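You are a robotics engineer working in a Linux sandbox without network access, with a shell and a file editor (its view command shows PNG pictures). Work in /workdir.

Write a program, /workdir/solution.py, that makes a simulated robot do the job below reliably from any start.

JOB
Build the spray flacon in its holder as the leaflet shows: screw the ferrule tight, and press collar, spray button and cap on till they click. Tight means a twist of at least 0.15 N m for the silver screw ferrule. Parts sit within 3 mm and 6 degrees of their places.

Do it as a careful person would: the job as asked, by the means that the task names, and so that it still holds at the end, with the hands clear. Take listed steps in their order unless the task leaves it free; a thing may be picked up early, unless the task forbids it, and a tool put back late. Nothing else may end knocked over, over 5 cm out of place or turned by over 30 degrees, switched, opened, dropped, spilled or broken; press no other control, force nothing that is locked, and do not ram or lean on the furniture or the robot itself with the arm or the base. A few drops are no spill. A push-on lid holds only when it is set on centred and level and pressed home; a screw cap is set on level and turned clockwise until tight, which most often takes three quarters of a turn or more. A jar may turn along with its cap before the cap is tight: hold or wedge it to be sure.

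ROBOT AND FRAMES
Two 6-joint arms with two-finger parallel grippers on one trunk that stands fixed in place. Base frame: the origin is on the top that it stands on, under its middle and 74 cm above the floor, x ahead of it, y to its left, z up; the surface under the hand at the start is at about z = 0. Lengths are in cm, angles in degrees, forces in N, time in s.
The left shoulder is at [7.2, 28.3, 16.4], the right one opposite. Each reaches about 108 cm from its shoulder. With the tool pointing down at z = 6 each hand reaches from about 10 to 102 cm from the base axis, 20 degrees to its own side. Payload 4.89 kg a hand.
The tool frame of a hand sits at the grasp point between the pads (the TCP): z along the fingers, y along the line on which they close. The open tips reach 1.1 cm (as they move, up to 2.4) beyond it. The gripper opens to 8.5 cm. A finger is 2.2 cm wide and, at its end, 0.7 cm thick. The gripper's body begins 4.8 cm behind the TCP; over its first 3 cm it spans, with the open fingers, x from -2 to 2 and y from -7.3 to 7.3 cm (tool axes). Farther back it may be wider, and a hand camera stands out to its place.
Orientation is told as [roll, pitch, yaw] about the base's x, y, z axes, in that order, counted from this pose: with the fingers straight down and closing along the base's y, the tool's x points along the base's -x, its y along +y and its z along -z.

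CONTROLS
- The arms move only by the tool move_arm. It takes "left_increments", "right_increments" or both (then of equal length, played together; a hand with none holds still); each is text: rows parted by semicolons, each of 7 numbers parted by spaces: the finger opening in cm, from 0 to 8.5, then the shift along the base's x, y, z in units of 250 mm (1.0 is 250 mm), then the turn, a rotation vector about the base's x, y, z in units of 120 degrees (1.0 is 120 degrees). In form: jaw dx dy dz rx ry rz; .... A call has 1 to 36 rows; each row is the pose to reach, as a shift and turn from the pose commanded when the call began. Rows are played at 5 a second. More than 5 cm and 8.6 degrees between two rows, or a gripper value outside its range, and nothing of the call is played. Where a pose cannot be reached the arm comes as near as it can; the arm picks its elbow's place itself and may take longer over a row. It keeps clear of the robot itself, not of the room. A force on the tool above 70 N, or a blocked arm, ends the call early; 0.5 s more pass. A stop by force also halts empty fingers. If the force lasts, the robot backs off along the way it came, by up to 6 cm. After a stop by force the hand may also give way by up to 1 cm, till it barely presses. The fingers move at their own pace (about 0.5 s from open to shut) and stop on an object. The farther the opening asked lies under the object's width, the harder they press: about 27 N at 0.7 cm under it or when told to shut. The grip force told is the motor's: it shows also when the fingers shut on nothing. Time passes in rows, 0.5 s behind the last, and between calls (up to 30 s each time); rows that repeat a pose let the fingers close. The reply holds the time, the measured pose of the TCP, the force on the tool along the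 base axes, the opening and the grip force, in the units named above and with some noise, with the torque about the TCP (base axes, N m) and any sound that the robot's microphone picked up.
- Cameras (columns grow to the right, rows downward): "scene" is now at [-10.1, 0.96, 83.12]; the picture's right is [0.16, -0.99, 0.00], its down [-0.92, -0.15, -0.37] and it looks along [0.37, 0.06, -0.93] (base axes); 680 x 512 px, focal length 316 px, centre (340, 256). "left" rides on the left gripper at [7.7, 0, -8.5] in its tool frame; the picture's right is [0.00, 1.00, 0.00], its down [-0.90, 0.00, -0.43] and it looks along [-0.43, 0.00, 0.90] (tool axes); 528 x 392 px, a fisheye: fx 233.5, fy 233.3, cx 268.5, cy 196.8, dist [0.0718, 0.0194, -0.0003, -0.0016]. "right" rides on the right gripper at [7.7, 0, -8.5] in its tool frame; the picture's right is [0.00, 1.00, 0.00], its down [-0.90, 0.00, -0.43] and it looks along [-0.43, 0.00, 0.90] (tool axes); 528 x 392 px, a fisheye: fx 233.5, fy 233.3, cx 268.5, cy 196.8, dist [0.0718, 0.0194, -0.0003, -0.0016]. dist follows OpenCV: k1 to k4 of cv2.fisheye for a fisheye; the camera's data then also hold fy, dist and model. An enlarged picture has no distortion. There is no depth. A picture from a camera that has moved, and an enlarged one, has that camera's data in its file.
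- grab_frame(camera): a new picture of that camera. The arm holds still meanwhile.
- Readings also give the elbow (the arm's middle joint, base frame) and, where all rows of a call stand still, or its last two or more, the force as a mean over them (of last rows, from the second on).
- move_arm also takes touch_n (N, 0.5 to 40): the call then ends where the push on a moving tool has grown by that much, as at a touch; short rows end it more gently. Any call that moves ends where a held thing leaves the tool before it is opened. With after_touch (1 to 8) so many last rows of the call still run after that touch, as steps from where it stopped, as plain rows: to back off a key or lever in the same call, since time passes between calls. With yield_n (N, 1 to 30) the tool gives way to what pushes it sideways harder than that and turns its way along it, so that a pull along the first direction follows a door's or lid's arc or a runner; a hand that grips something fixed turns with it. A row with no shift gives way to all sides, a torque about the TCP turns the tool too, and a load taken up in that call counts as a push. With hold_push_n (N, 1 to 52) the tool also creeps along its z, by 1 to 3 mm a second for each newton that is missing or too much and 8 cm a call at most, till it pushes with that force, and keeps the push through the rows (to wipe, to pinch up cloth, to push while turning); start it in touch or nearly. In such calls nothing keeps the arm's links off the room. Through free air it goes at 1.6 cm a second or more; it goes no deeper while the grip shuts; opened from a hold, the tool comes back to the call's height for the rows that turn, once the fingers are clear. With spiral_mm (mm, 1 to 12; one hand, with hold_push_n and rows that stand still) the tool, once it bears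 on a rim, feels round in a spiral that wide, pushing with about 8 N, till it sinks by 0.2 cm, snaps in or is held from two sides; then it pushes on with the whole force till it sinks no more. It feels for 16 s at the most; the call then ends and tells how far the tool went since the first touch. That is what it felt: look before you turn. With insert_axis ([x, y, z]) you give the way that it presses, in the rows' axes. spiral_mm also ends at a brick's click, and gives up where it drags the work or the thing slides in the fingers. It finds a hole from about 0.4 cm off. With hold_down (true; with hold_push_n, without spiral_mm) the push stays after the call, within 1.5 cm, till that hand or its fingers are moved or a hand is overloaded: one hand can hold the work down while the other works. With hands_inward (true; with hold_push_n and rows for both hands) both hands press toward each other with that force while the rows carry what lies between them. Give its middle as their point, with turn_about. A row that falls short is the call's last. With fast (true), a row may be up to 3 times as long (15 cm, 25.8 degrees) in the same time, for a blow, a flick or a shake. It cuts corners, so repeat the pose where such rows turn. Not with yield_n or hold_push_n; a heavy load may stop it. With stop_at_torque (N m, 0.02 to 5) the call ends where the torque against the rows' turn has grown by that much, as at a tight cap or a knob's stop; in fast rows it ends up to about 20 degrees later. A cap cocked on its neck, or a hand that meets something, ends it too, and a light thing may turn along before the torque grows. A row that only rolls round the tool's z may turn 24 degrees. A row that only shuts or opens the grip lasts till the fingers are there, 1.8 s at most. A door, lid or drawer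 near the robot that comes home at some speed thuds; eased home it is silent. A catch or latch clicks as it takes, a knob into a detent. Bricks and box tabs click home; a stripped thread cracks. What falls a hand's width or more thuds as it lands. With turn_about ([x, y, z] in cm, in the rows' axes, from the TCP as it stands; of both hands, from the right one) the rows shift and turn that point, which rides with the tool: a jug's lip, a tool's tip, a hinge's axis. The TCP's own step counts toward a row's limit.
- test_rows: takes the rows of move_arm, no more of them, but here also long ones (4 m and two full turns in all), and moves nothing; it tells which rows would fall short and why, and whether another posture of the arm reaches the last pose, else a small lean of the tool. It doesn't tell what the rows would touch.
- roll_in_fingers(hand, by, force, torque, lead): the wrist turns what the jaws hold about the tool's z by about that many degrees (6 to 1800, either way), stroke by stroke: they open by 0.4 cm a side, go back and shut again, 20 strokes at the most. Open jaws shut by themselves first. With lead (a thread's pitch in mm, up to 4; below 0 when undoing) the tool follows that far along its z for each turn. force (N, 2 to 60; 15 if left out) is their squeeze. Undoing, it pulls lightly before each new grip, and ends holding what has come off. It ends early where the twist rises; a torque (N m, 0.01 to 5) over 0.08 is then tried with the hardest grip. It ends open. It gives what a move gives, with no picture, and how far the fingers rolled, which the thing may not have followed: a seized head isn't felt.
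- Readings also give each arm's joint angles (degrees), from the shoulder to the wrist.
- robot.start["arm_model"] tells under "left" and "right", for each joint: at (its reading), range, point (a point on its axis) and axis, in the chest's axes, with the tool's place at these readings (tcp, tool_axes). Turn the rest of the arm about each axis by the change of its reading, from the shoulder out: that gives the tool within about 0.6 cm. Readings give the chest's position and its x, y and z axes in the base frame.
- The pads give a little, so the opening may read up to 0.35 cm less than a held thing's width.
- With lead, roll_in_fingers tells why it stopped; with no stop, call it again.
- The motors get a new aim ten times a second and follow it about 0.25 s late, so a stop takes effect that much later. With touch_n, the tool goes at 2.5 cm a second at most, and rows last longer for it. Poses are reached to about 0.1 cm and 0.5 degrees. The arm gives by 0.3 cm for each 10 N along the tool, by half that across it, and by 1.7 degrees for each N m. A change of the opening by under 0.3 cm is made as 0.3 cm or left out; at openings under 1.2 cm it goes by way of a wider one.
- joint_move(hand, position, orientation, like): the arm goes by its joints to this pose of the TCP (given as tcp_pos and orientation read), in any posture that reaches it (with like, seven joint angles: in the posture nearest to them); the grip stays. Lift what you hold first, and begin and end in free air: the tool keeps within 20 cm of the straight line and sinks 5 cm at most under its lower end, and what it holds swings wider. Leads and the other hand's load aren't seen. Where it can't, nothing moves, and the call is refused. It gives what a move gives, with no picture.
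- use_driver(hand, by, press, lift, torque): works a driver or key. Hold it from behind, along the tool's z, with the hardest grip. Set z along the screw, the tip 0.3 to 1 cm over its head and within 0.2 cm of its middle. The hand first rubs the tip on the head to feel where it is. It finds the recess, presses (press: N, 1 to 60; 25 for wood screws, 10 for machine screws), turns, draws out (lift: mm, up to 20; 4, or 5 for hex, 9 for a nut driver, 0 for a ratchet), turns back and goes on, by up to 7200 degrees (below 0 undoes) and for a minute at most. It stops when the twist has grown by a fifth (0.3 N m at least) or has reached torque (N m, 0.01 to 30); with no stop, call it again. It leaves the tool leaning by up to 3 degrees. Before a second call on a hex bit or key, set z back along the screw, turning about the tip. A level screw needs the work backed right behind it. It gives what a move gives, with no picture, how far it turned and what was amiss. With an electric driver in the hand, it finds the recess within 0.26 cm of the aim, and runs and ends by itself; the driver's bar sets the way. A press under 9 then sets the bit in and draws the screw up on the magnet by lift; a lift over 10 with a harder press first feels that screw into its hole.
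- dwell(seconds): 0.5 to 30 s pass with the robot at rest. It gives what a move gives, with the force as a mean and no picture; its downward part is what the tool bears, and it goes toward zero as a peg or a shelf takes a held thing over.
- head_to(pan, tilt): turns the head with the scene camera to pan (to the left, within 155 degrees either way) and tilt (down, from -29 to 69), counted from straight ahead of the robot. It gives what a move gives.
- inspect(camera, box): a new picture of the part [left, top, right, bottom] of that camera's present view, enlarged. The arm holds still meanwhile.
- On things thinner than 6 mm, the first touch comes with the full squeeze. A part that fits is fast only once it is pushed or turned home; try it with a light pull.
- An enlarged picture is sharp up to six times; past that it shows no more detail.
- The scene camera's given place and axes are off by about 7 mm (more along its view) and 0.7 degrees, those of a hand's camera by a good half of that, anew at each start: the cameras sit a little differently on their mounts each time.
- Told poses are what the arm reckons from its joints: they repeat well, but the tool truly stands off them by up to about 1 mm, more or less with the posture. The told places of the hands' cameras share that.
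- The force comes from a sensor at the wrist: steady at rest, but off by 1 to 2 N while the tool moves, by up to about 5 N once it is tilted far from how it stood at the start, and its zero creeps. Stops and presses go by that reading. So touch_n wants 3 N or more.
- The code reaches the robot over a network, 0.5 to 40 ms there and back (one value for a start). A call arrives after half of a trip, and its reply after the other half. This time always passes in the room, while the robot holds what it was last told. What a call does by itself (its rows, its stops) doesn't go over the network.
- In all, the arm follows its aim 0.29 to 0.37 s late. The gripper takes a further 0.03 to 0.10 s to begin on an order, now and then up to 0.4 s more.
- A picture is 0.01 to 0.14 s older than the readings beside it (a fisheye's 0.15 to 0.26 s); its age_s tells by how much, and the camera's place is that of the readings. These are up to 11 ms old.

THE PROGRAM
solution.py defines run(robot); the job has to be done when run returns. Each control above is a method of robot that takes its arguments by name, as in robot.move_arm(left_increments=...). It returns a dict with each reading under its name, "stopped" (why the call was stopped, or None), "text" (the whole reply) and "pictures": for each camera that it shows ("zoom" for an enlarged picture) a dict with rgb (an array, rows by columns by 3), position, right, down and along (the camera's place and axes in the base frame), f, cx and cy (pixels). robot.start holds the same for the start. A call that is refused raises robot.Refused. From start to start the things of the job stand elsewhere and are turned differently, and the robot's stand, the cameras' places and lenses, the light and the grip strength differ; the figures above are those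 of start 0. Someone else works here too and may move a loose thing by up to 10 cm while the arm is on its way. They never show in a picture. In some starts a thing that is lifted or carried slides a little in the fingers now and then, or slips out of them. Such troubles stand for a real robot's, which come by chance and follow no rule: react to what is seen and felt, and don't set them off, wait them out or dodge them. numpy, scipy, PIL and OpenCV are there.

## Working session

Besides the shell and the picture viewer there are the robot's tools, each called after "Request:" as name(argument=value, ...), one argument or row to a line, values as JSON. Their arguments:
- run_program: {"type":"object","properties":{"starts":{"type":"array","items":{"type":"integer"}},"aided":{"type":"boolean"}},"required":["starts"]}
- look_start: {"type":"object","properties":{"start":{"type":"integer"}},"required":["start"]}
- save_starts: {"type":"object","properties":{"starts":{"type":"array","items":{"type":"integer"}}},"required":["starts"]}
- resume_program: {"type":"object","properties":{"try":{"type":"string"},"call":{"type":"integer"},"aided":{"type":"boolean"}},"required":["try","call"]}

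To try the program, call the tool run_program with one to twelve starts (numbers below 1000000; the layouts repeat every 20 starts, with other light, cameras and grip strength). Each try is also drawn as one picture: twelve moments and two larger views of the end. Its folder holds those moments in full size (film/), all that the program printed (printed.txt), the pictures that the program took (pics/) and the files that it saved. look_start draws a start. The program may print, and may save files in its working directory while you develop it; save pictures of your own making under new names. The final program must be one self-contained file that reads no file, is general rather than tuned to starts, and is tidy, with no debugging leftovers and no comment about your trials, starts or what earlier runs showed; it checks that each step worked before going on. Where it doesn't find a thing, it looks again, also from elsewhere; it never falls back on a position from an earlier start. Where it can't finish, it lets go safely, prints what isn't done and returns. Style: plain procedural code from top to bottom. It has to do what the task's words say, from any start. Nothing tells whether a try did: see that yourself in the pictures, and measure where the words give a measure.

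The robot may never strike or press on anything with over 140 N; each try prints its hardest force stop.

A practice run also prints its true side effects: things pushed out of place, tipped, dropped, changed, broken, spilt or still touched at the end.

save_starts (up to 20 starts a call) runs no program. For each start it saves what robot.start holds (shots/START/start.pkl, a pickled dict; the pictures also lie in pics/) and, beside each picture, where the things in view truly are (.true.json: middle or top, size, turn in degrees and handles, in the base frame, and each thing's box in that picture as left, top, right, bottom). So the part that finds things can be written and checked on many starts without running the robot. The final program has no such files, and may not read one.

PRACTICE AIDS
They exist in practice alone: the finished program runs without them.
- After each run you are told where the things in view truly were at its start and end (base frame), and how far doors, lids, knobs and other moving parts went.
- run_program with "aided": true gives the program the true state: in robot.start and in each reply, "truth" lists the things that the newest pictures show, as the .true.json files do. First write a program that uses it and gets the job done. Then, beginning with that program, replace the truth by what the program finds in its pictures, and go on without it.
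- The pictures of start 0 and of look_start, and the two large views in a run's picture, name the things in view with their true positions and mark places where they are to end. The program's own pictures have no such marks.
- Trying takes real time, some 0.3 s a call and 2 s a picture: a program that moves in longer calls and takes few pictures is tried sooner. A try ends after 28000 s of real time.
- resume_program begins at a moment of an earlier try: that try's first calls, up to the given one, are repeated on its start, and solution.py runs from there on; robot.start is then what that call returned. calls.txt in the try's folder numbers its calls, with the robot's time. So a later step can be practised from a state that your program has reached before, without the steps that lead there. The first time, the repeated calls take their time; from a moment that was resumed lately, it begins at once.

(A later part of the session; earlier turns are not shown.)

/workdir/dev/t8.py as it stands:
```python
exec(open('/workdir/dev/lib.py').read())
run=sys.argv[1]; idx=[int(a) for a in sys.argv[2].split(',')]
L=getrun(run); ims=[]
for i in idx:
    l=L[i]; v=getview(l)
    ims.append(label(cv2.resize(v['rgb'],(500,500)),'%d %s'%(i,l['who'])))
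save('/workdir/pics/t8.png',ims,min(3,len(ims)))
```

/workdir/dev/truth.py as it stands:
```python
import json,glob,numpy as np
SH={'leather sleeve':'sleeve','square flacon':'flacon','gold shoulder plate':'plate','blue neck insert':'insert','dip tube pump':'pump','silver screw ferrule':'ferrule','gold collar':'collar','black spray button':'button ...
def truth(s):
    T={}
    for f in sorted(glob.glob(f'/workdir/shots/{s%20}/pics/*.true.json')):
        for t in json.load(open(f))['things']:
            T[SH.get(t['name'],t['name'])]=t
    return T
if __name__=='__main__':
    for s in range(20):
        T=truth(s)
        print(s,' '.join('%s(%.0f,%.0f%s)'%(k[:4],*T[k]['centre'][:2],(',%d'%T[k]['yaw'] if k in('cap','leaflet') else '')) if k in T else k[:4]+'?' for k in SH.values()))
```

```bash
cd /workdir && cat src/g_pick.py src/h_build.py
```

```text
# ---------------------------------------------------------------- picking up

def grip_width(name, across=0):
    """The width between the pads; across is 0 or 180 for a flat part's narrow way, else its wide way."""
    prism = max((p for p in SHAPES[name] if p[5] and p[1] > TIPS[name] + .1), key=lambda p: p[2])
    return 2 * (prism[3] if across % 180 == 0 else prism[2])


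def grasp_pose(thing, yaw, width):
    name, middle, _ = thing
    tips = middle[2] - length(name) / 2 + TIPS[name] if upright(thing) else max(.3, middle[2] - 1.2)
    return np.array([middle[0], middle[1], tips + tip_reach(width), yaw, 0])


def grasps(hand, thing, final_turn):
    """The ways to take a part from above as (cost, pose, width); final_turn is the turn it must be given."""
    name = thing[0]
    columns = obstacles(name)
    if is_round(name) and upright(thing):
        ways = [(yaw, grip_width(name), 0) for yaw in range(0, 360, 15)]
    else:
        ways = [(yaw_of(thing) + across, grip_width(name, across), .8 * (across % 180 > 0))
                for across in ((0, 90, 180, 270) if upright(thing) else (0, 180))]
    stretch = np.linalg.norm(thing[1][:2] - ARMS[hand]['base'])
    options = []
    for yaw, width, cost in ways:
        if final_turn is not None:
            cost += abs(wrap(yaw + final_turn)) / 300
            cost += 9 * (abs(wrap(yaw + final_turn - heading(hand, THINGS['holder'][1]))) > 155)
        yaw = within_wrist(hand, thing[1], yaw)
        if yaw is not None:
            pose = grasp_pose(thing, yaw, width)
            cost += crowding(hand_balls(hand, pose, width + 1.4), columns) + 2 * (not 24 < stretch < 84)
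            options.append((cost + abs(yaw - ARMS[hand]['pose'][3]) / 1000, pose, width))
    return options


def hover_over(pose, thing):
    return at_height(pose, max(pose[2] + 3, surface(thing)[:, 2].max() + 5.5))


def choose_grasp(thing, final_turn=None):
    """The best grasp that an arm can reach; the other arm takes over where it does clearly better."""
    options = [(cost + .7 * (hand != STATE['hand']), hand, pose, width)
               for hand in ARMS for cost, pose, width in grasps(hand, thing, final_turn)]
    options.sort(key=lambda option: option[0])
    for limit in (options[0][0] + 1, np.inf):
        for hand in dict.fromkeys(option[1] for option in options):
            for cost, _, pose, width in [o for o in options if o[1] == hand and o[0] < limit]:
                switch_to(hand)
                if reachable(route(hover_over(pose, thing)) + [pose]):
                    return pose, width
    raise RuntimeError('the %s is out of reach' % thing[0])


def approach(name):
    """Brings a hand over a part and measures the part from there; returns the grasp's pose and width."""
    for _ in range(6):
        if name not in THINGS:
            search_for(name)
        expected = THINGS[name]
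        pose, width = choose_grasp(expected)
        travel(hover_over(pose, expected), jaw=width + 1.4)
        thing = sight(look(expected[1], 110), name)
        if thing is None:
            search_for(name, expected[1])
            continue
        THINGS[name] = thing
        turned = 0 if is_round(name) and upright(thing) else wrap(yaw_of(thing) - yaw_of(expected), 180)
        if np.linalg.norm(thing[1] - expected[1]) < 1.2 and abs(turned) < 12:
            return grasp_pose(thing, pose[3] + turned, width), width
    raise RuntimeError('the %s cannot be made out' % name)


def holds(width):
    return abs(reading('grip_width') - width) < .4 and reading('grip_force') > 8


def close_look(thing):
    return look(thing[1], int(np.clip(20 * max(radius(thing[0]), length(thing[0]) / 2) + 25, 44, 120)))


def between_fingers(thing):
    """The part as a picture shows it between the open fingers, or None if it is not there."""
    score, seen = locate(close_look(thing), thing, .3, all_but(thing[0]) + fingers())
    return seen if score > .3 and np.linalg.norm(seen[1] - thing[1]) < .4 else None


def close_on(thing, pose, width):
    """Goes down to a grasp and shuts the fingers; True if they hold the part."""
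    arrived = travel(at_height(pose, surface(thing)[:, 2].max() + tip_reach(width) + .6), jaw=width + 1.4)
    seen = arrived and move([pose], step=.5, hold=2, touch_n=6) and between_fingers(thing)
    if seen:
        move(jaw=0, hold=2)
        if holds(width):
            name, middle, rotation = seen
            position, turned = measured()
            STATE['held'] = name, (middle - position) @ turned * [1, 0, 1], turned.T @ rotation
            STATE['width'] = width
            del THINGS[name]
            return True
        move(jaw=width + 1.4, hold=2)
    move([hover_over(arm()['pose'], thing)])
    return False


def let_go():
    """Opens the fingers where the part stands and lifts them clear of it."""
    thing = THINGS[STATE['held'][0]] = carried(arm()['pose'])
    STATE['held'] = None
    move(jaw=STATE['width'] + 1.4, hold=2)
    glide([at_height(arm()['pose'], surface(thing)[:, 2].max() + 4.5)])


def still_held():
    """False if the part has left the fingers."""
    if STATE['held'] and not holds(STATE['width']):
        STATE['held'] = None
    return STATE['held'] is not None


def pose_for(middle, yaw, pitch=0):
    """The hand's pose that brings the held part's middle to a point."""
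    return np.r_[middle - frame([0, 0, 0, yaw, pitch])[1] @ STATE['held'][1], yaw, pitch]


def at_rest(thing):
    """A nearly upright or nearly lying part as it settles on the table."""
    name, middle, _ = thing
    height, rotation = (length(name) / 2, np.eye(3)) if upright(thing) else (radius(name), turn('y', -90))
    return name, np.r_[middle[:2], height], turn('z', yaw_of(thing)) @ rotation


def set_down(pose):
    """Lowers the held part till it rests on the table, and lets go."""
    name = STATE['held'][0]
    pose = raised(pose, -surface(carried(pose))[:, 2].min())
    if travel(raised(pose, 1)) and still_held():
        move([raised(pose, -.3)], step=.3, touch_n=4)
        let_go()
        THINGS[name] = at_rest(THINGS[name])


def carry_to(thing, grasp, width, goal):
    if close_on(thing, grasp, width):
        move([raised(grasp, 4)], step=2)
        if still_held():
            set_down(goal)


# ---------------------------------------------------------------- standing a lying part up

def slanted(hand, name, point, yaw, pitch, columns):
    """The hand aslant with its pads at a point, as (cost, pose)."""
    width, along = grip_width(name), frame([0, 0, 0, yaw, pitch])[1][:, 2]
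    wrist = point - 24 * along
    yaw = within_wrist(hand, wrist, yaw)
    if yaw is None:
        return np.inf, None
    pose = np.r_[point - (tip_reach(width) - 1.2) * along, yaw, pitch]
    awkward = max(0, abs(np.linalg.norm(wrist[:2] - ARMS[hand]['base']) - 50) - 18) / 20
    return crowding(hand_balls(hand, pose, width + 1.4), columns) + awkward, pose


def slanted_grasps(hand, thing, columns):
    """Ways to take a lying part aslant, as (cost, pose, the pitch at which it then stands upright)."""
    name, middle, rotation = thing
    point = middle + .15 * length(name) * rotation[:, 2]
    return [(*slanted(hand, name, point, yaw_of(thing) + across, pitch, columns), after)
            for across, pitch, after in ((0, -30, 60), (180, 60, -30))]


def standing_poses(hand, name, grasp, pitch, columns):
    """The poses with room to set a part on its foot at that pitch, those nearest to the grasp first."""
    ways = [slanted(hand, name, np.r_[place, .65 * length(name)], yaw, pitch, columns)
            for place in free_places(6) for yaw in range(0, 360, 30)]
    ways = [(cost + np.linalg.norm((pose - grasp) * [1, 1, 0, .3, 0]) / 200, pose) for cost, pose in ways if cost < .6]
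    return [pose for _, pose in sorted(ways, key=lambda way: way[0])]


def foot_end_checked(thing):
    """The lying cap, turned end for end if the end that faces the camera is not the one assumed."""
    name, middle, rotation = thing
    pose = arm()['pose']
    travel(pose - np.r_[turn('z', pose[3]) @ [4, 0, 0], 0, 0])
    view = look(middle, 70)
    facing = np.sign((view['eye'] - middle) @ rotation[:, 2])
    tints(view)

    def brightness(radii):
        face = [[r * np.cos(a), r * np.sin(a), facing * length(name) / 2] for r in radii for a in range(25)]
        return np.median(lookup(view, view['tints'][..., 2], project(view, face @ rotation.T + middle)))

    open_end = brightness((.2, .5, .8)) < -1.15
    if open_end == (facing > 0):
        thing = name, middle, turn('z', 180) @ rotation
    return refine(view, thing, flat_freedom(thing), all_but(name))[1]


def tip_up(hand, thing):
    """Takes a lying part aslant and sets it on its foot; False if that hand has no room for it."""
    name = thing[0]
    columns = obstacles(name)
    for cost, grasp, pitch in sorted(slanted_grasps(hand, thing, columns), key=lambda way: way[0]):
        ends = standing_poses(hand, name, grasp, pitch, columns) if cost < .6 else []
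        if not ends:
            continue
        switch_to(hand)
        way_in = route(hover_over(grasp, thing)) + [grasp]
        if not reachable(way_in):
            continue
        end = next((end for end in ends[:20] if reachable(way_in + route(end, raised(grasp, 4)))), None)
        if end is not None:
            carry_to(thing, grasp, grip_width(name), end)
            return True
    return False


def lay_in_the_open(thing):
    """Carries a lying part to where a slanted hand has most room."""
    name, middle, rotation = thing
    pose, width = choose_grasp(thing)
    hand, columns = STATE['hand'], obstacles(name)
    options = []
    for place in free_places(6):
        for turned in range(0, 360, 30):
            laid = name, np.r_[place, middle[2]], turn('z', turned) @ rotation
            yaw = within_wrist(hand, place, pose[3] + turned)
            if yaw is not None and np.linalg.norm(place - middle[:2]) > 3:
                goal = grasp_pose(laid, yaw, width)
                cost = slanted_grasps(hand, laid, columns)[0][0] + crowding(hand_balls(hand, goal, width + 1.4), columns)
                options.append((cost + abs(np.linalg.norm(place - arm()['base']) - 50) / 100, goal))
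    options.sort(key=lambda option: option[0])
    goal = next((goal for _, goal in options[:20] if reachable(route(goal))), None)
    if goal is None:
        raise RuntimeError('there is no room to stand the %s up' % name)
    carry_to(thing, pose, width, goal)


def stand_up(name):
    thing = THINGS[name] = foot_end_checked(THINGS[name])
    if not any(tip_up(hand, thing) for hand in (STATE['hand'], other_hand())):
        lay_in_the_open(thing)


def find_mark(name):
    """Sets the standing button's or cap's rotation by its nozzle or its flower."""
    start = arm()['pose']
    for turned in (0, 120, -120, 60, -60, 180):
        if turned:
            yaw = within_wrist(STATE['hand'], start, start[3] + turned)
            pose = np.r_[start[:3], yaw or 0, 0]
            while crowding(hand_balls(STATE['hand'], pose, arm()['jaw']), obstacles(name)) > 1 and pose[2] < 20:
                pose = raised(pose, 3)
            if yaw is None or not reachable(route(pose)):
                continue
            travel(pose)
        view = look(THINGS[name][1], 44)
        thing = locate(view, (name, THINGS[name][1], np.eye(3)), .3, all_but(name))[1]
        if name == 'cap':
            angle = ring_harmonic(view, thing, (.6, .75, .9), length(name), 6, view['root'][..., 1])[0]
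        else:
            angle = nozzle_direction(view, thing)
        if angle is not None:
            THINGS[name] = name, THINGS[name][1], turn('z', angle)
            return
    raise RuntimeError('the nozzle is not to be seen')


def pick_up(name):
    """Takes a part from above, upright; False if this go did not end with it in the fingers."""
    pose, width = approach(name)
    if not upright(THINGS[name]):
        stand_up(name)
        return False
    if name in ('button', 'cap'):
        find_mark(name)
    if name == 'button':
        pose, width = choose_grasp(THINGS[name], 180 - yaw_of(THINGS[name]))
    if not close_on(THINGS[name], pose, width):
        return False
    move([raised(pose, 9 if name == 'pump' else 1.5)], step=2)
    return still_held()


# ---------------------------------------------------------------- building

def stack_top():
    return max([length('holder')] + [SEATS[name] + length(name) for name in STATE['built']])


def seated(name, yaw=None):
    """The part at its place on what is built so far."""
    holder = THINGS['holder']
    shift, turned = STATE['lean']
    yaw = yaw_of(holder) + turned if yaw is None else yaw
    return name, np.r_[holder[1][:2] + shift, SEATS[name] + length(name) / 2], turn('z', yaw)


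def built_things():
    return [THINGS[name] for name in ['holder'] + STATE['built']]


def placing_pose(name):
    """The hand's pose that puts the held part on its seat, turned as the leaflet shows it."""
    hand, target = STATE['hand'], seated(name)
    own = yaw_of(carried([0, 0, 0, 0, 0]))
    front = 180 + wrap(yaw_of(target) - 90, 180)
    if name == 'ferrule':
        yaws = [heading(hand, target[1]) + 150]
    elif name == 'button':
        yaws = front - own + np.array([0, 4, -4, 15, -15])
    elif name == 'cap':
        yaws = front - own + np.arange(0, 360, 60)
    elif is_round(name):
        yaws = np.arange(0, 360, 30)
    else:
        yaws = yaw_of(target) - own + np.array([0, 180])
    columns = obstacles('holder')
    options = []
    for rank, yaw in enumerate(yaws):
        yaw = within_wrist(hand, target[1], yaw)
        if yaw is not None:
            pose = pose_for(target[1], yaw)
            cost = crowding(hand_balls(hand, raised(pose, 1), STATE['width'] + 1.4), columns)
            options.append((rank if name == 'button' else cost + abs(yaw - arm()['pose'][3]) / 1000, pose))
    return min(options, key=lambda option: option[0])[1]


def in_hand():
    position, rotation = measured()
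    name, middle, turned = STATE['held']
    return name, position + rotation @ middle, rotation @ turned


def above_seat():
    """How far the held part's foot is above its seat."""
    name, middle, _ = in_hand()
    return middle[2] - length(name) / 2 - SEATS[name]


def measure_in_hand():
    """Corrects from a picture where the part sits in the fingers, in which it may have slid down."""
    position, rotation = measured()
    thing = name, middle, _ = in_hand()
    view = close_look(thing)
    freedom = [[*rotation[:, 1] / 10, 0, 0, 0], [0, 0, .5, 0, 0, 0]] + [[0, 0, 0, 0, 0, 3]] * (not is_round(name))
    others = fingers() + built_things()
    fits = [refine(view, shifted(thing, [0, 0, -slid, 0, 0, 0]), freedom, others) for slid in np.arange(0, 1.3, .25)]
    score, thing = max(fits, key=lambda fit: fit[0] - .05 * abs(fit[1][1][2] - middle[2]))
    nozzle = nozzle_direction(view, thing) if name == 'button' else None
    if nozzle is not None and abs(wrap(nozzle - yaw_of(thing))) < 20:
        thing = name, thing[1], turn('z', nozzle)
    if score > .3:
        STATE['held'] = name, (thing[1] - position) @ rotation, rotation.T @ thing[2]


def sink(name):
    """Lowers the held part till it is borne; True if that is at its seat, or its catch or thread."""
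    for force in (5, 9):
        move([raised(arm()['pose'], -above_seat() + CATCHES.get(name, 0) - .6)], step=.3, touch_n=force)
        if not still_held():
            return False
        if above_seat() < CATCHES.get(name, 0) + .2:
            return True
    measure_in_hand()
    return above_seat() < CATCHES.get(name, 0) + .2


def find_seat(name, yaw):
    """Sinks the held part onto its seat; where it catches on a rim, tries again beside that place."""
    for dx, dy in ((0, 0), (0, 0), (.1, 0), (-.1, 0), (0, .1), (0, -.1)):
        goal = pose_for(seated(name)[1] + [dx, dy, 0], yaw)
        glide([at_height(goal, arm()['pose'][2])])
        if sink(name):
            return True
        if not still_held():
            return False
        move([raised(arm()['pose'], .3)])
    move([at_height(pose_for(seated(name)[1], yaw), arm()['pose'][2])])
    move(hold=3, hold_push_n=8, spiral_mm=4)
    return still_held() and sink(name)


def press_home():
    """Presses the held part down till it clicks."""
    for force in (14, 24, 34):
        if not STATE['clicked'] and still_held():
            move([raised(arm()['pose'], -max(above_seat(), 0) - .2 - force / STIFFNESS)], step=.2, touch_n=force)
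    return STATE['clicked']


def stroke(by, **options):
    """Turns the gripped ferrule; how far it went clockwise, and whether the twist stopped it."""
    start = arm()['pose']
    move([start - [0, 0, 0, by, 0]], **options)
    return start[3] - arm()['pose'][3], 'torque' in str(STATE['reply']['stopped'])


def grip_afresh(wound):
    """Opens, winds the wrist that far anticlockwise from its middle and takes the ferrule again."""
    move(jaw=STATE['width'] + 1.4, hold=1)
    ferrule = shifted(seated('ferrule'), [0, 0, .2, 0, 0, 0])
    glide([grasp_pose(ferrule, heading(STATE['hand'], ferrule[1]) + wound, STATE['width'])], swing=20)
    move(jaw=0, hold=2)
    return holds(STATE['width'])


def screw_tight():
    """Turns the ferrule clockwise, stroke by stroke, till the twist is well over what tight asks."""
    turned, snug = 0, False
    for _ in range(12):
        if snug:
            more, stopped = stroke(90, swing=3, stop_at_torque=TIGHT)
        else:
            more, stopped = stroke(288, swing=8, hold_push_n=4, stop_at_torque=.08)
        turned += more
        if snug and stopped:
            if turned > THREAD_ANGLE * .7:
                return True
            # Binding so early means that it is cocked: back it off till it lies level again.
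            while turned > -45 and grip_afresh(-150):
                turned += min(-45, stroke(max(-288, -turned - 60), swing=8)[0])
            turned = 0
        snug = stopped and not snug
        if not grip_afresh(150):
            break
    let_go()
    raise RuntimeError('the ferrule does not get tight')


def put_on(name):
    """Sets the held part on its seat and makes it fast; True if that is done."""
    goal = placing_pose(name)
    if not travel(raised(goal, stack_top() - SEATS[name] + 1.5)) or not still_held():
        return False
    measure_in_hand()
    yaw = placing_pose(name)[3] if name == 'button' or not is_round(name) else goal[3]
    STATE['clicked'] = False
    if not find_seat(name, yaw):
        return False
    if name == 'ferrule':
        return screw_tight()
    return press_home() if name in CLICKING else True


def check_seat(name):
    """Looks at the part just let go; if it sits right, its place guides the next one."""
    expected, start = seated(name), arm()['pose']
    for turned in (0, 90, -90):
        yaw = within_wrist(STATE['hand'], start, start[3] + turned)
        if turned and (yaw is None or not travel(np.r_[start[:3], yaw, 0])):
            continue
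        others = built_things() + fingers()
        view = look(expected[1] + [0, 0, length(name) / 2 - 1], 70)
        score, thing = locate(view, expected, .25, others)
        shift = thing[1][:2] - THINGS['holder'][1][:2]
        if score > .35 and np.linalg.norm(shift) < .33:
            STATE['lean'] = np.clip(shift, -.13, .13), wrap(yaw_of(thing) - yaw_of(THINGS['holder']), 180)
            return True
    return False


def put_aside():
    """Lifts the held part off the flacon and stands it on free table, the pump in its stand."""
    name = STATE['held'][0]
    move([raised(arm()['pose'], max(1, stack_top() + 1.5 - surface(carried(arm()['pose']))[:, 2].min()))], step=1.5)
    if not still_held():
        return
    if name == 'pump':
        goal = pose_for(pump_in_stand()[1], 0)
        travel(raised(goal, 9))
        move([goal], step=.4, touch_n=5)
        let_go()
        return
    poses = [pose_for(np.r_[place, length(name) / 2], 0) for room in (9, 6, 4) for place in free_places(room)]
    set_down(next((pose for pose in poses if reachable(route(pose))), poses[0]))


def mount(name):
    for _ in range(8):
        if not pick_up(name):
            continue
        if put_on(name):
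            let_go()
            if check_seat(name):
                THINGS[name] = seated(name)
                STATE['built'].append(name)
                return
            raise RuntimeError('the %s does not sit right' % name)
        if still_held():
            put_aside()
    raise RuntimeError('the %s does not go on' % name)


def set_up(robot):
    start = robot.start
    THINGS.clear()
    STATE.update(robot=robot, reply=start, held=None, width=0, clicked=False, built=[], overviews=[],
                 lean=(np.zeros(2), 0), clutter=[np.zeros((0, 3))] * 2)
    for hand in ('left', 'right'):
        STATE['hand'] = hand
        lens = start['pictures'][hand]
        camera = measured()[1].T @ np.c_[lens['right'], lens['down'], lens['along']], lens
        ARMS[hand] = {'jaw': 8.5, 'mount': np.zeros(6), 'camera': camera, 'offsets': [],
                      'base': np.add(start['arm_model'][hand]['point'][0], start['chest position'])[:2]}
        adopt_measured_pose()
        if hand == 'left':
            park()
    feet = [('mast', (0, 0))] + [('arm base', ARMS[hand]['base']) for hand in ARMS]
    STATE['own body'] = [surface((name, np.r_[xy, length(name) / 2], np.eye(3))) for name, xy in feet]
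    move([at_height(arm()['pose'], 36)])


def run(robot):
    set_up(robot)
    try:
        survey()
        for name in ORDER:
            mount(name)
    except (RuntimeError, robot.Refused) as trouble:
        print('Stopped: %s.' % trouble)
        if still_held():
            put_aside()
    move([raised(arm()['pose'], 8)])
    missing = [name for name in ORDER if name not in STATE['built']]
    print('Not mounted: %s.' % ', '.join(missing) if missing else 'The flacon is built.')
```

```bash
cd /workdir && cat dev/t24.py dev/t23.py dev/t20.py dev/drop.py dev/hooks.py dev/lib.py; ls runs/ 2>/dev/null | tail -20; ls
```

```text
exec(open('/workdir/dev/t20.py').read().split("def cases")[0])
ims=[]
for a in sys.argv[1:]:
    run,i,name=a.split(':'); l=getrun(run)[int(i)]; v=getview(l); tints(v)
    oth=[x for n,x in l['things'].items() if n!=name]
    im=v['rgb'].copy()
    for f in [f for r in rests(name) for f in detect(v,r,oth)]:
        if f[0]>.3: cv2.circle(im,tuple(project(v,f[1][1]).astype(int)),18,(255,0,0),1)
    m=np.dstack([coloured(v,name),v['table'],silhouette(v,oth,.3)]).astype(np.uint8)*200
    ims+=[label(cv2.resize(im,(450,450)),a),cv2.resize(m,(450,450))]
save('/workdir/pics/t24.png',ims,4)
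exec(open('/workdir/dev/t20.py').read().split("def cases")[0])
def work(c):
    d,i,name,l,t=c; v=getview(l); t0=time.time()
    oth=[x for n,x in l['things'].items() if n!=name]
    F=sorted([f for r in rests(name) for f in detect(v,r,oth)],key=lambda f:-f[0])
    near=lambda th:np.linalg.norm(th[1][:2]-t['centre'][:2])<(1.2 if name=='pump' else 1.+radius(name)/2)
    good=[f for f in F if near(f[1])]; bad=[f for f in F if not near(f[1])]
    s='%s:%d %s %d: '%(d,i,name,t['tilt'])+('%.2f t%d e%.1f'%(good[0][0],tilt(good[0][1]),np.linalg.norm(good[0][1][1][:2]-t['centre'][:2])) if good else 'none')+(' false %.2f'%bad[0][0] if bad else '')
    return name,s+' %.0fs'%(time.time()-t0)
C=[]
for d in sorted(glob.glob('/workdir/runs/021_*')):
    for i,l in enumerate(getrun(d.split('/')[-1])):
        if l['who'].startswith('over:'):
            name=l['who'][5:]; t=[x for x in l['truth'] if x['name'].split()[-1]==name]
            if t and (len(sys.argv)<2 or name in sys.argv[1]): C.append((d[-2:],i,name,l,t[0]))
R=Pool(2).map(work,C)
for n in ORDER:
    if any(r[0]==n for r in R): print(n,' | '.join(r[1].replace(n+' ','') for r in R if r[0]==n))
exec(open('/workdir/dev/lib.py').read())
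from multiprocessing import Pool
def tilt(t): return int(round(np.degrees(np.arccos(np.clip(t[2][2,2],-1,1)))))
def cases():
    out=[]
    for d in sorted(glob.glob('/workdir/runs/021_*')):
        L=getrun(d.split('/')[-1])
        for i,l in enumerate(L):
            if l['who'].startswith('near:'): name=l['who'][5:]
            elif l['who']=='approach': name=min((n for n in l['things'] if n in ORDER),key=lambda n:np.linalg.norm(l['things'][n][1][:2]-l['tool'][0][:2]))
            else: continue
            t=[x for x in l['truth'] or [] if x['name'].split()[-1]==name]
            if t and not(name=='pump' and t[0]['tilt']<30): out.append((d[-2:],i,name,l,t[0]))
    out.append(('51',25,'plate',getrun('020_start51')[25],dict(centre=[31.9,7.3,1.6],tilt=160)))
    return out
def work(c):
    d,i,name,l,t=c; v=getview(l); oth=getfingers(l); t0=time.time()
    p=np.array(t['centre'])+[.2,-.2,0]; res=[]
    for r in rests(name):
        th=try_rest(v,r,p,{'pump':3,'flacon':1.5}.get(name,.5*radius(name)+.3),oth)
        res.append((evidence(v,th,oth),edge_score(v,th,oth),th))
        if abs(r[2][2,2])<.9:
            th=locate(v,(name,th[1],turn('z',180)@th[2]),.4,oth)[1]; res.append((evidence(v,th,oth),edge_score(v,th,oth),th))
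    res.sort(key=lambda r:-r[0]); b=res[0][2]
    ok=abs(tilt(b)-t['tilt'])<25 and np.linalg.norm(b[1]-t['centre'])<.6
    return name,t['tilt'],ok,res[0][0]-res[1][0],'%s:%d %s true %d %s err %.2f | '%(d,i,name,t['tilt'],'ok' if ok else 'BAD',np.linalg.norm(b[1]-t['centre']))+' '.join('%d:%.2f/%.2f'%(tilt(r[2]),r[0],r[1]) for r in res[:4]),time.time()-t0
if __name__=='__main__':
    C=[c for c in cases() if len(sys.argv)<2 or c[2] in sys.argv[1].split(',')]
    R=Pool(4).map(work,C)
    for n in ORDER:
        for tl in sorted({r[1] for r in R if r[0]==n}):
            G=[r for r in R if r[0]==n and r[1]==tl]; print(n,tl,'%d/%d'%(sum(r[2] for r in G),len(G)),'min margin %.2f'%min(r[3] for r in G),'t %.1f'%max(r[5] for r in G))
            for r in G:
                if not r[2] or r[3]<.1: print('     ',r[4])

# ================= DROP DATA =================
def _run(robot):
    set_up(robot); survey()
    rng = np.random.default_rng(int(abs(robot.start['left_tcp_pos'][0]) * 100))
    for name in ['plate','sleeve','collar','ferrule','insert','button','cap','flacon','pump']:
        try:
            pose, width = approach(name)
            if not close_on(THINGS[name], pose, width): continue
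            move([raised(pose, 9 if name == 'pump' else 1.5)], step=2)
            if not still_held(): continue
            places = next(p for p in (free_places(r) for r in (11, 9, 7, 5, 4)) if len(p) > 2); rng.shuffle(places)
            for xy in places:
                goal = pose_for(np.r_[xy, length(name) / 2 + rng.uniform(6, 11)], heading(STATE['hand'], xy) + rng.uniform(-90, 90), rng.choice([0, -30, 30]))
                if reachable(route(goal)) and crowding(hand_balls(STATE['hand'], goal, 8), obstacles()) < .1: break
            travel(goal); _say('DROP', name, goal)
            STATE['held'] = None; move(jaw=width + 2, hold=8)
            travel(np.r_[xy, 28, 0, 0], 8.5); look(np.r_[xy[0] - 2, xy[1], 0], 125); LOG[-1]['who'] = 'over:' + name
            T = [t for t in STATE['truth'] if t['name'].split()[-1] == name]
            if not T: _say('LOST', name); continue
            c = np.array(T[0]['centre']); _say('LIES', T[0], 'moved', np.linalg.norm(c[:2] - xy))
            THINGS[name] = name, np.r_[c[:2], length(name) / 2], np.eye(3)
            y0 = heading(STATE['hand'], c) + rng.uniform(-110, -60)
            for yaw in (y0, y0 + 180):
                goal = np.r_[c[:2], T[0]['foot_top_z'][1] + 5.5, yaw, 0]
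                while crowding(hand_balls(STATE['hand'], goal, 5), obstacles(name)) > .1 and goal[2] < 25: goal[2] += 2
                if reachable(route(goal)):
                    travel(goal, width + 1.4); look(c, 110); LOG[-1]['who'] = 'near:' + name
        except RuntimeError as e: _say('ERR', e)
    move([raised(arm()['pose'], 8)])


# ================= DEV HOOKS =================
import pickle, time, sys, traceback
np.set_printoptions(suppress=True, linewidth=250, precision=2)
LOG = []
def _t(): return '%6.1f' % STATE['reply'].get('t', 0)
def _say(*a): print(_t(), *a)
def _fmt(x):
    if isinstance(x, tuple) and len(x) == 3 and isinstance(x[0], str) and np.ndim(x[2]) == 2:
        return '%s@%s y%.1f t%.1f' % (x[0], np.round(x[1], 2), yaw_of(x), np.degrees(np.arccos(np.clip(x[2][2, 2], -1, 1))))
    if isinstance(x, (tuple, list)): return '(' + ', '.join(map(_fmt, x)) + ')'
    if isinstance(x, (float, np.floating)): return '%.2f' % x
    if isinstance(x, dict): return 'view'
    return str(x)
def _trace(name, args=False):
    f = globals()[name]
    def g(*a, **k):
        r = f(*a, **k)
        _say(name, _fmt(a) if args else '', '->', _fmt(r))
        return r
    globals()[name] = g
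_move = move
def move(path=(), **k):
    n0 = STATE.get('calls', 0)
    r = _move(path, **k); R = STATE['reply']; h = STATE['hand']
    extra = [l[:200] for l in R['text'].split('\n') if not l.startswith(('t:', 'left_', 'right_', 'chest', 'head ', 'left joints', 'right joints', 'truth', 'stops so far'))]
    extra = [l.replace('the force on the tool changed by as much as was asked', 'TOUCH').replace("the commanded pose now lies on the row's line, as far along as the tool got", '') for l in extra]
    _say('   mv', h[0], np.array(path[-1]) if len(path) else '', {a: b for a, b in k.items() if a not in ('hold', 'step', 'swing')}, '' if r else 'STOP', R[h + '_tcp_pos'], R[h + '_orientation'], 'F', R[h + '_wrist_force'], 'T', R[h + '_torque'][2], 'w', R[h + '_grip_width'], R[h + '_grip_force'], extra or '')
    return r
_look = look
def look(point, half):
    v = _look(point, half)
    LOG.append(dict(who=sys._getframe(2 if sys._getframe(1).f_code.co_name == 'close_look' else 1).f_code.co_name, told=v['told'], f=v['f'], centre=v['centre'], mount=arm()['mount'], hand=STATE['hand'], tool=measured(), width=float(reading('grip_width')),
                    things=dict(THINGS), held=STATE['held'], built=list(STATE['built']), lean=STATE['lean'], t=STATE['reply']['t'], truth=STATE.get('truth')))
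    _say('look #%d' % (len(LOG) - 1), LOG[-1]['who'])
    return v
_refine = refine
def refine(view, thing, *a, **k):
    r = _refine(view, thing, *a, **k); who = sys._getframe(1).f_code.co_name
    who = sys._getframe(2).f_code.co_name if who == 'locate' else who
    if who not in ('detect', '<listcomp>', 'measure_in_hand', 'between_fingers_'): _say('   refine', who, '%.2f' % r[0], _fmt(r[1]), 'd', r[1][1] - thing[1])
    return r
_reachable = reachable
def reachable(path):
    r = _reachable(path)
    if not r: _say('   unreachable', STATE['hand'], path[-1])
    return r
for _n in TRACE: _trace(_n, True)
_mih = measure_in_hand
def measure_in_hand():
    a = in_hand(); _mih(); b = in_hand(); _say('   in hand', _fmt(b), 'd', b[1] - a[1], 'dyaw %.1f' % wrap(yaw_of(b) - yaw_of(a)), 'above %.2f' % above_seat(), [(t['centre'], t['tilt']) for t in STATE.get('truth') or [] if a[0] in t['name']])
_calibrate = calibrate
def calibrate():
    _calibrate(); _say('calibrated', STATE['hand'], np.round(arm()['mount'], 3), _fmt(arm()['holder']))
_run = run
def run(robot):
    inspect = robot.inspect
    class Spy:
        start = robot.start; Refused = robot.Refused
        def __getattr__(self, n):
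            f = getattr(robot, n)
            def g(**k):
                r = f(**k)
                if n == 'inspect': STATE['truth'] = r.get('truth')
                return r
            return g
    t0 = time.time(); c0 = time.process_time()
    out = sys.stdout; sys.stdout = open('trace.txt', 'w')
    try: _run(Spy())
    except Exception: traceback.print_exc(file=sys.stdout); print('Stopped: CRASH', traceback.format_exc()[-300:].replace('\n', ' '))
    finally:
        sys.stdout.close(); sys.stdout = out
        pickle.dump(dict(log=LOG, clutter=STATE['clutter']), open('log.pkl', 'wb'))
        print(''.join(l for l in open('trace.txt') if l.startswith(('Stopped', 'Not m', 'The fl'))).strip(), 'real %d cpu %d' % (time.time() - t0, time.process_time() - c0))
import sys,glob,json,pickle,time
sys.path.insert(0,'/workdir/dev')
from truth import truth
for f in sorted(glob.glob('/workdir/src/*.py')): exec(compile(open(f).read(),f,'exec'))
np.set_printoptions(suppress=True,linewidth=200,precision=3)
def load(f):
    d=json.load(open(f[:-4]+'.json')); d={k:(np.array(v) if isinstance(v,list) else v) for k,v in d.items()}
    d['rgb']=cv2.imread(f)[...,::-1].copy(); return d
def overlay(view,things,sc=2,im=None,col=(255,0,0),others=()):
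    if im is None: im=cv2.resize(view['rgb'],None,fx=sc,fy=sc,interpolation=cv2.INTER_CUBIC)
    for t in things:
        for u in project(view,edges(t,view['eye'],others)[0]): 
            if abs(u).max()<5000: cv2.circle(im,(int((u[0]+.5)*sc*16-8),int((u[1]+.5)*sc*16-8)),14,col,-1,cv2.LINE_AA,4)
    return im
def save(f,ims,nc):
    h=max(i.shape[0] for i in ims);w=max(i.shape[1] for i in ims)
    W=np.zeros((h*((len(ims)+nc-1)//nc),w*nc,3),np.uint8)
    for k,i in enumerate(ims):
        if i.ndim==2: i=np.dstack([i]*3)
        W[k//nc*h:k//nc*h+i.shape[0],k%nc*w:k%nc*w+i.shape[1]]=i
    cv2.imwrite(f,W[...,::-1])
def true_thing(n,t):
    R=turn('z',t['yaw'])
    if n=='cap' and t['tilt']>45: R=R@turn('y',-90)
    z={'cap':1.95,'pump':5.75}.get(n,length(n)/2)
    return (n,np.array([*t['centre'][:2],z]),R)
def getrun(d):
    d=glob.glob(f'/workdir/runs/{d}*')[0]
    L=pickle.load(open(d+'/log.pkl','rb'))['log']; F=sorted(glob.glob(d+'/pics/*_zoom.png'))[-len(L):]
    for l,f in zip(L,F): l['file']=f
    if '015_' in d:
        off=np.mean([l['told'][0]-(l['tool'][0]+l['tool'][1]@[7.7,0,-8.5]) for l in L],0)
        for l in L:
            l['told']=(l['told'][0]-off,l['told'][1])
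            l['things']={k:(t[0],t[1]-off*[1,1,0],t[2]) for k,t in l['things'].items()}
    return L
def getview(l):
    d=load(l['file']); d['position']=l['told'][0]
    return make_view(d,l['mount'])
def getfingers(l):
    p,R=l['tool']; w=l['width']
    return [('finger',p+R@[0,s*(w/2+.4),tip_reach(w)-2],R) for s in(-1,1)]
def inhand(l):
    p,R=l['tool']; n,m,Q=l['held']; return (n,p+R@m,R@Q)
def label(im,s):
    im=np.ascontiguousarray(im); cv2.putText(im,s,(4,16),0,.55,(0,0,0),3); cv2.putText(im,s,(4,16),0,.55,(255,255,0),1); return im
018_start43
018_start44
019_start42
019_start43
019_start44
019_start45
019_start46
019_start47
020_start48
020_start49
020_start50
020_start51
020_start52
020_start53
021_start60
021_start66
021_start67
021_start68
021_start70
021_start72
build.sh
dev
mont.py
pics
runs
shots
showtruth.py
solution.py
src
start0
```

```bash
cd /workdir && cat > dev/t25.py <<'E'
exec(open('/workdir/dev/lib.py').read())
# exposure per run: share of saturated pixels and median colour in first look
for d in sorted(glob.glob('/workdir/runs/0*')):
    F=sorted(glob.glob(d+'/pics/*_zoom.png'))
    if len(F)<16: continue
    out=[]
    for f in (F[0],F[9]):
        im=cv2.imread(f)[...,::-1]
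        out.append('%s sat %.2f med %s'%(f.split('/')[-1][:3],(im[...,1]>=250).mean(),np.median(im.reshape(-1,3),0)))
    print(d.split('/')[-1],out)
E
python dev/t25.py; python dev/t8.py 021_start60 0,2,5,9,13,14 2>&1 | tail -3
```

```text
005_start0 ['007 sat 0.00 med [117. 135. 119.]', '065 sat 0.06 med [130. 153. 138.]']
006_start0 ['008 sat 0.00 med [118. 137. 121.]', '057 sat 0.00 med [ 95. 108.  92.]']
007_start0 ['032 sat 0.00 med [ 98. 102.  95.]', '091 sat 0.01 med [121. 138. 123.]']
010_start0 ['280 sat 0.02 med [152. 175. 160.]', '362 sat 0.01 med [135. 154. 140.]']
015_start40 ['004 sat 0.02 med [154. 179. 166.]', '034 sat 0.02 med [ 95. 107.  99.]']
016_start41 ['005 sat 0.00 med [125. 131. 105.]', '028 sat 0.00 med [130. 137. 111.]']
018_start41 ['006 sat 0.01 med [153. 159. 128.]', '036 sat 0.00 med [128. 139. 114.]']
018_start42 ['006 sat 0.00 med [151. 164. 144.]', '039 sat 0.03 med [112. 123. 107.]']
018_start43 ['006 sat 0.01 med [151. 169. 149.]', '038 sat 0.05 med [153. 160. 137.]']
018_start44 ['006 sat 0.00 med [141. 161. 143.]', '034 sat 0.00 med [122. 144. 126.]']
019_start42 ['006 sat 0.00 med [151. 164. 144.]', '036 sat 0.07 med [146. 165. 143.]']
019_start43 ['006 sat 0.01 med [151. 170. 150.]', '037 sat 0.02 med [145. 151. 130.]']
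019_start44 ['006 sat 0.00 med [141. 161. 143.]', '035 sat 0.03 med [136. 154. 133.]']
019_start45 ['006 sat 0.00 med [135. 163. 149.]', '035 sat 0.01 med [129. 150. 137.]']
019_start46 ['006 sat 0.02 med [147. 163. 145.]', '035 sat 0.02 med [127. 147. 130.]']
019_start47 ['006 sat 0.01 med [142. 156. 138.]', '035 sat 0.00 med [123. 140. 124.]']
020_start48 ['006 sat 0.00 med [138. 155. 133.]', '037 sat 0.00 med [129. 147. 127.]']
020_start49 ['006 sat 0.11 med [178. 200. 171.]', '036 sat 0.00 med [124. 139. 117.]']
020_start50 ['006 sat 0.03 med [154. 172. 152.]', '035 sat 0.00 med [119. 132. 116.]']
020_start51 ['006 sat 0.01 med [149. 161. 139.]', '035 sat 0.00 med [116. 138. 125.]']
020_start52 ['006 sat 0.01 med [150. 171. 160.]', '037 sat 0.05 med [141. 160. 148.]']
020_start53 ['006 sat 0.00 med [156. 167. 142.]', '036 sat 0.00 med [123. 131. 110.]']
021_start60 ['006 sat 0.02 med [159. 174. 150.]', '035 sat 0.19 med [177. 199. 167.]']
021_start66 ['006 sat 0.00 med [146. 164. 140.]', '036 sat 0.01 med [140. 158. 138.]']
021_start67 ['006 sat 0.02 med [167. 180. 148.]', '036 sat 0.03 med [135. 153. 130.]']
021_start68 ['006 sat 0.00 med [142. 164. 146.]', '037 sat 0.06 med [132. 157. 140.]']
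021_start70 ['006 sat 0.03 med [157. 183. 167.]', '035 sat 0.00 med [141. 159. 147.]']
021_start72 ['006 sat 0.01 med [138. 154. 130.]', '037 sat 0.01 med [125. 137. 115.]']
```

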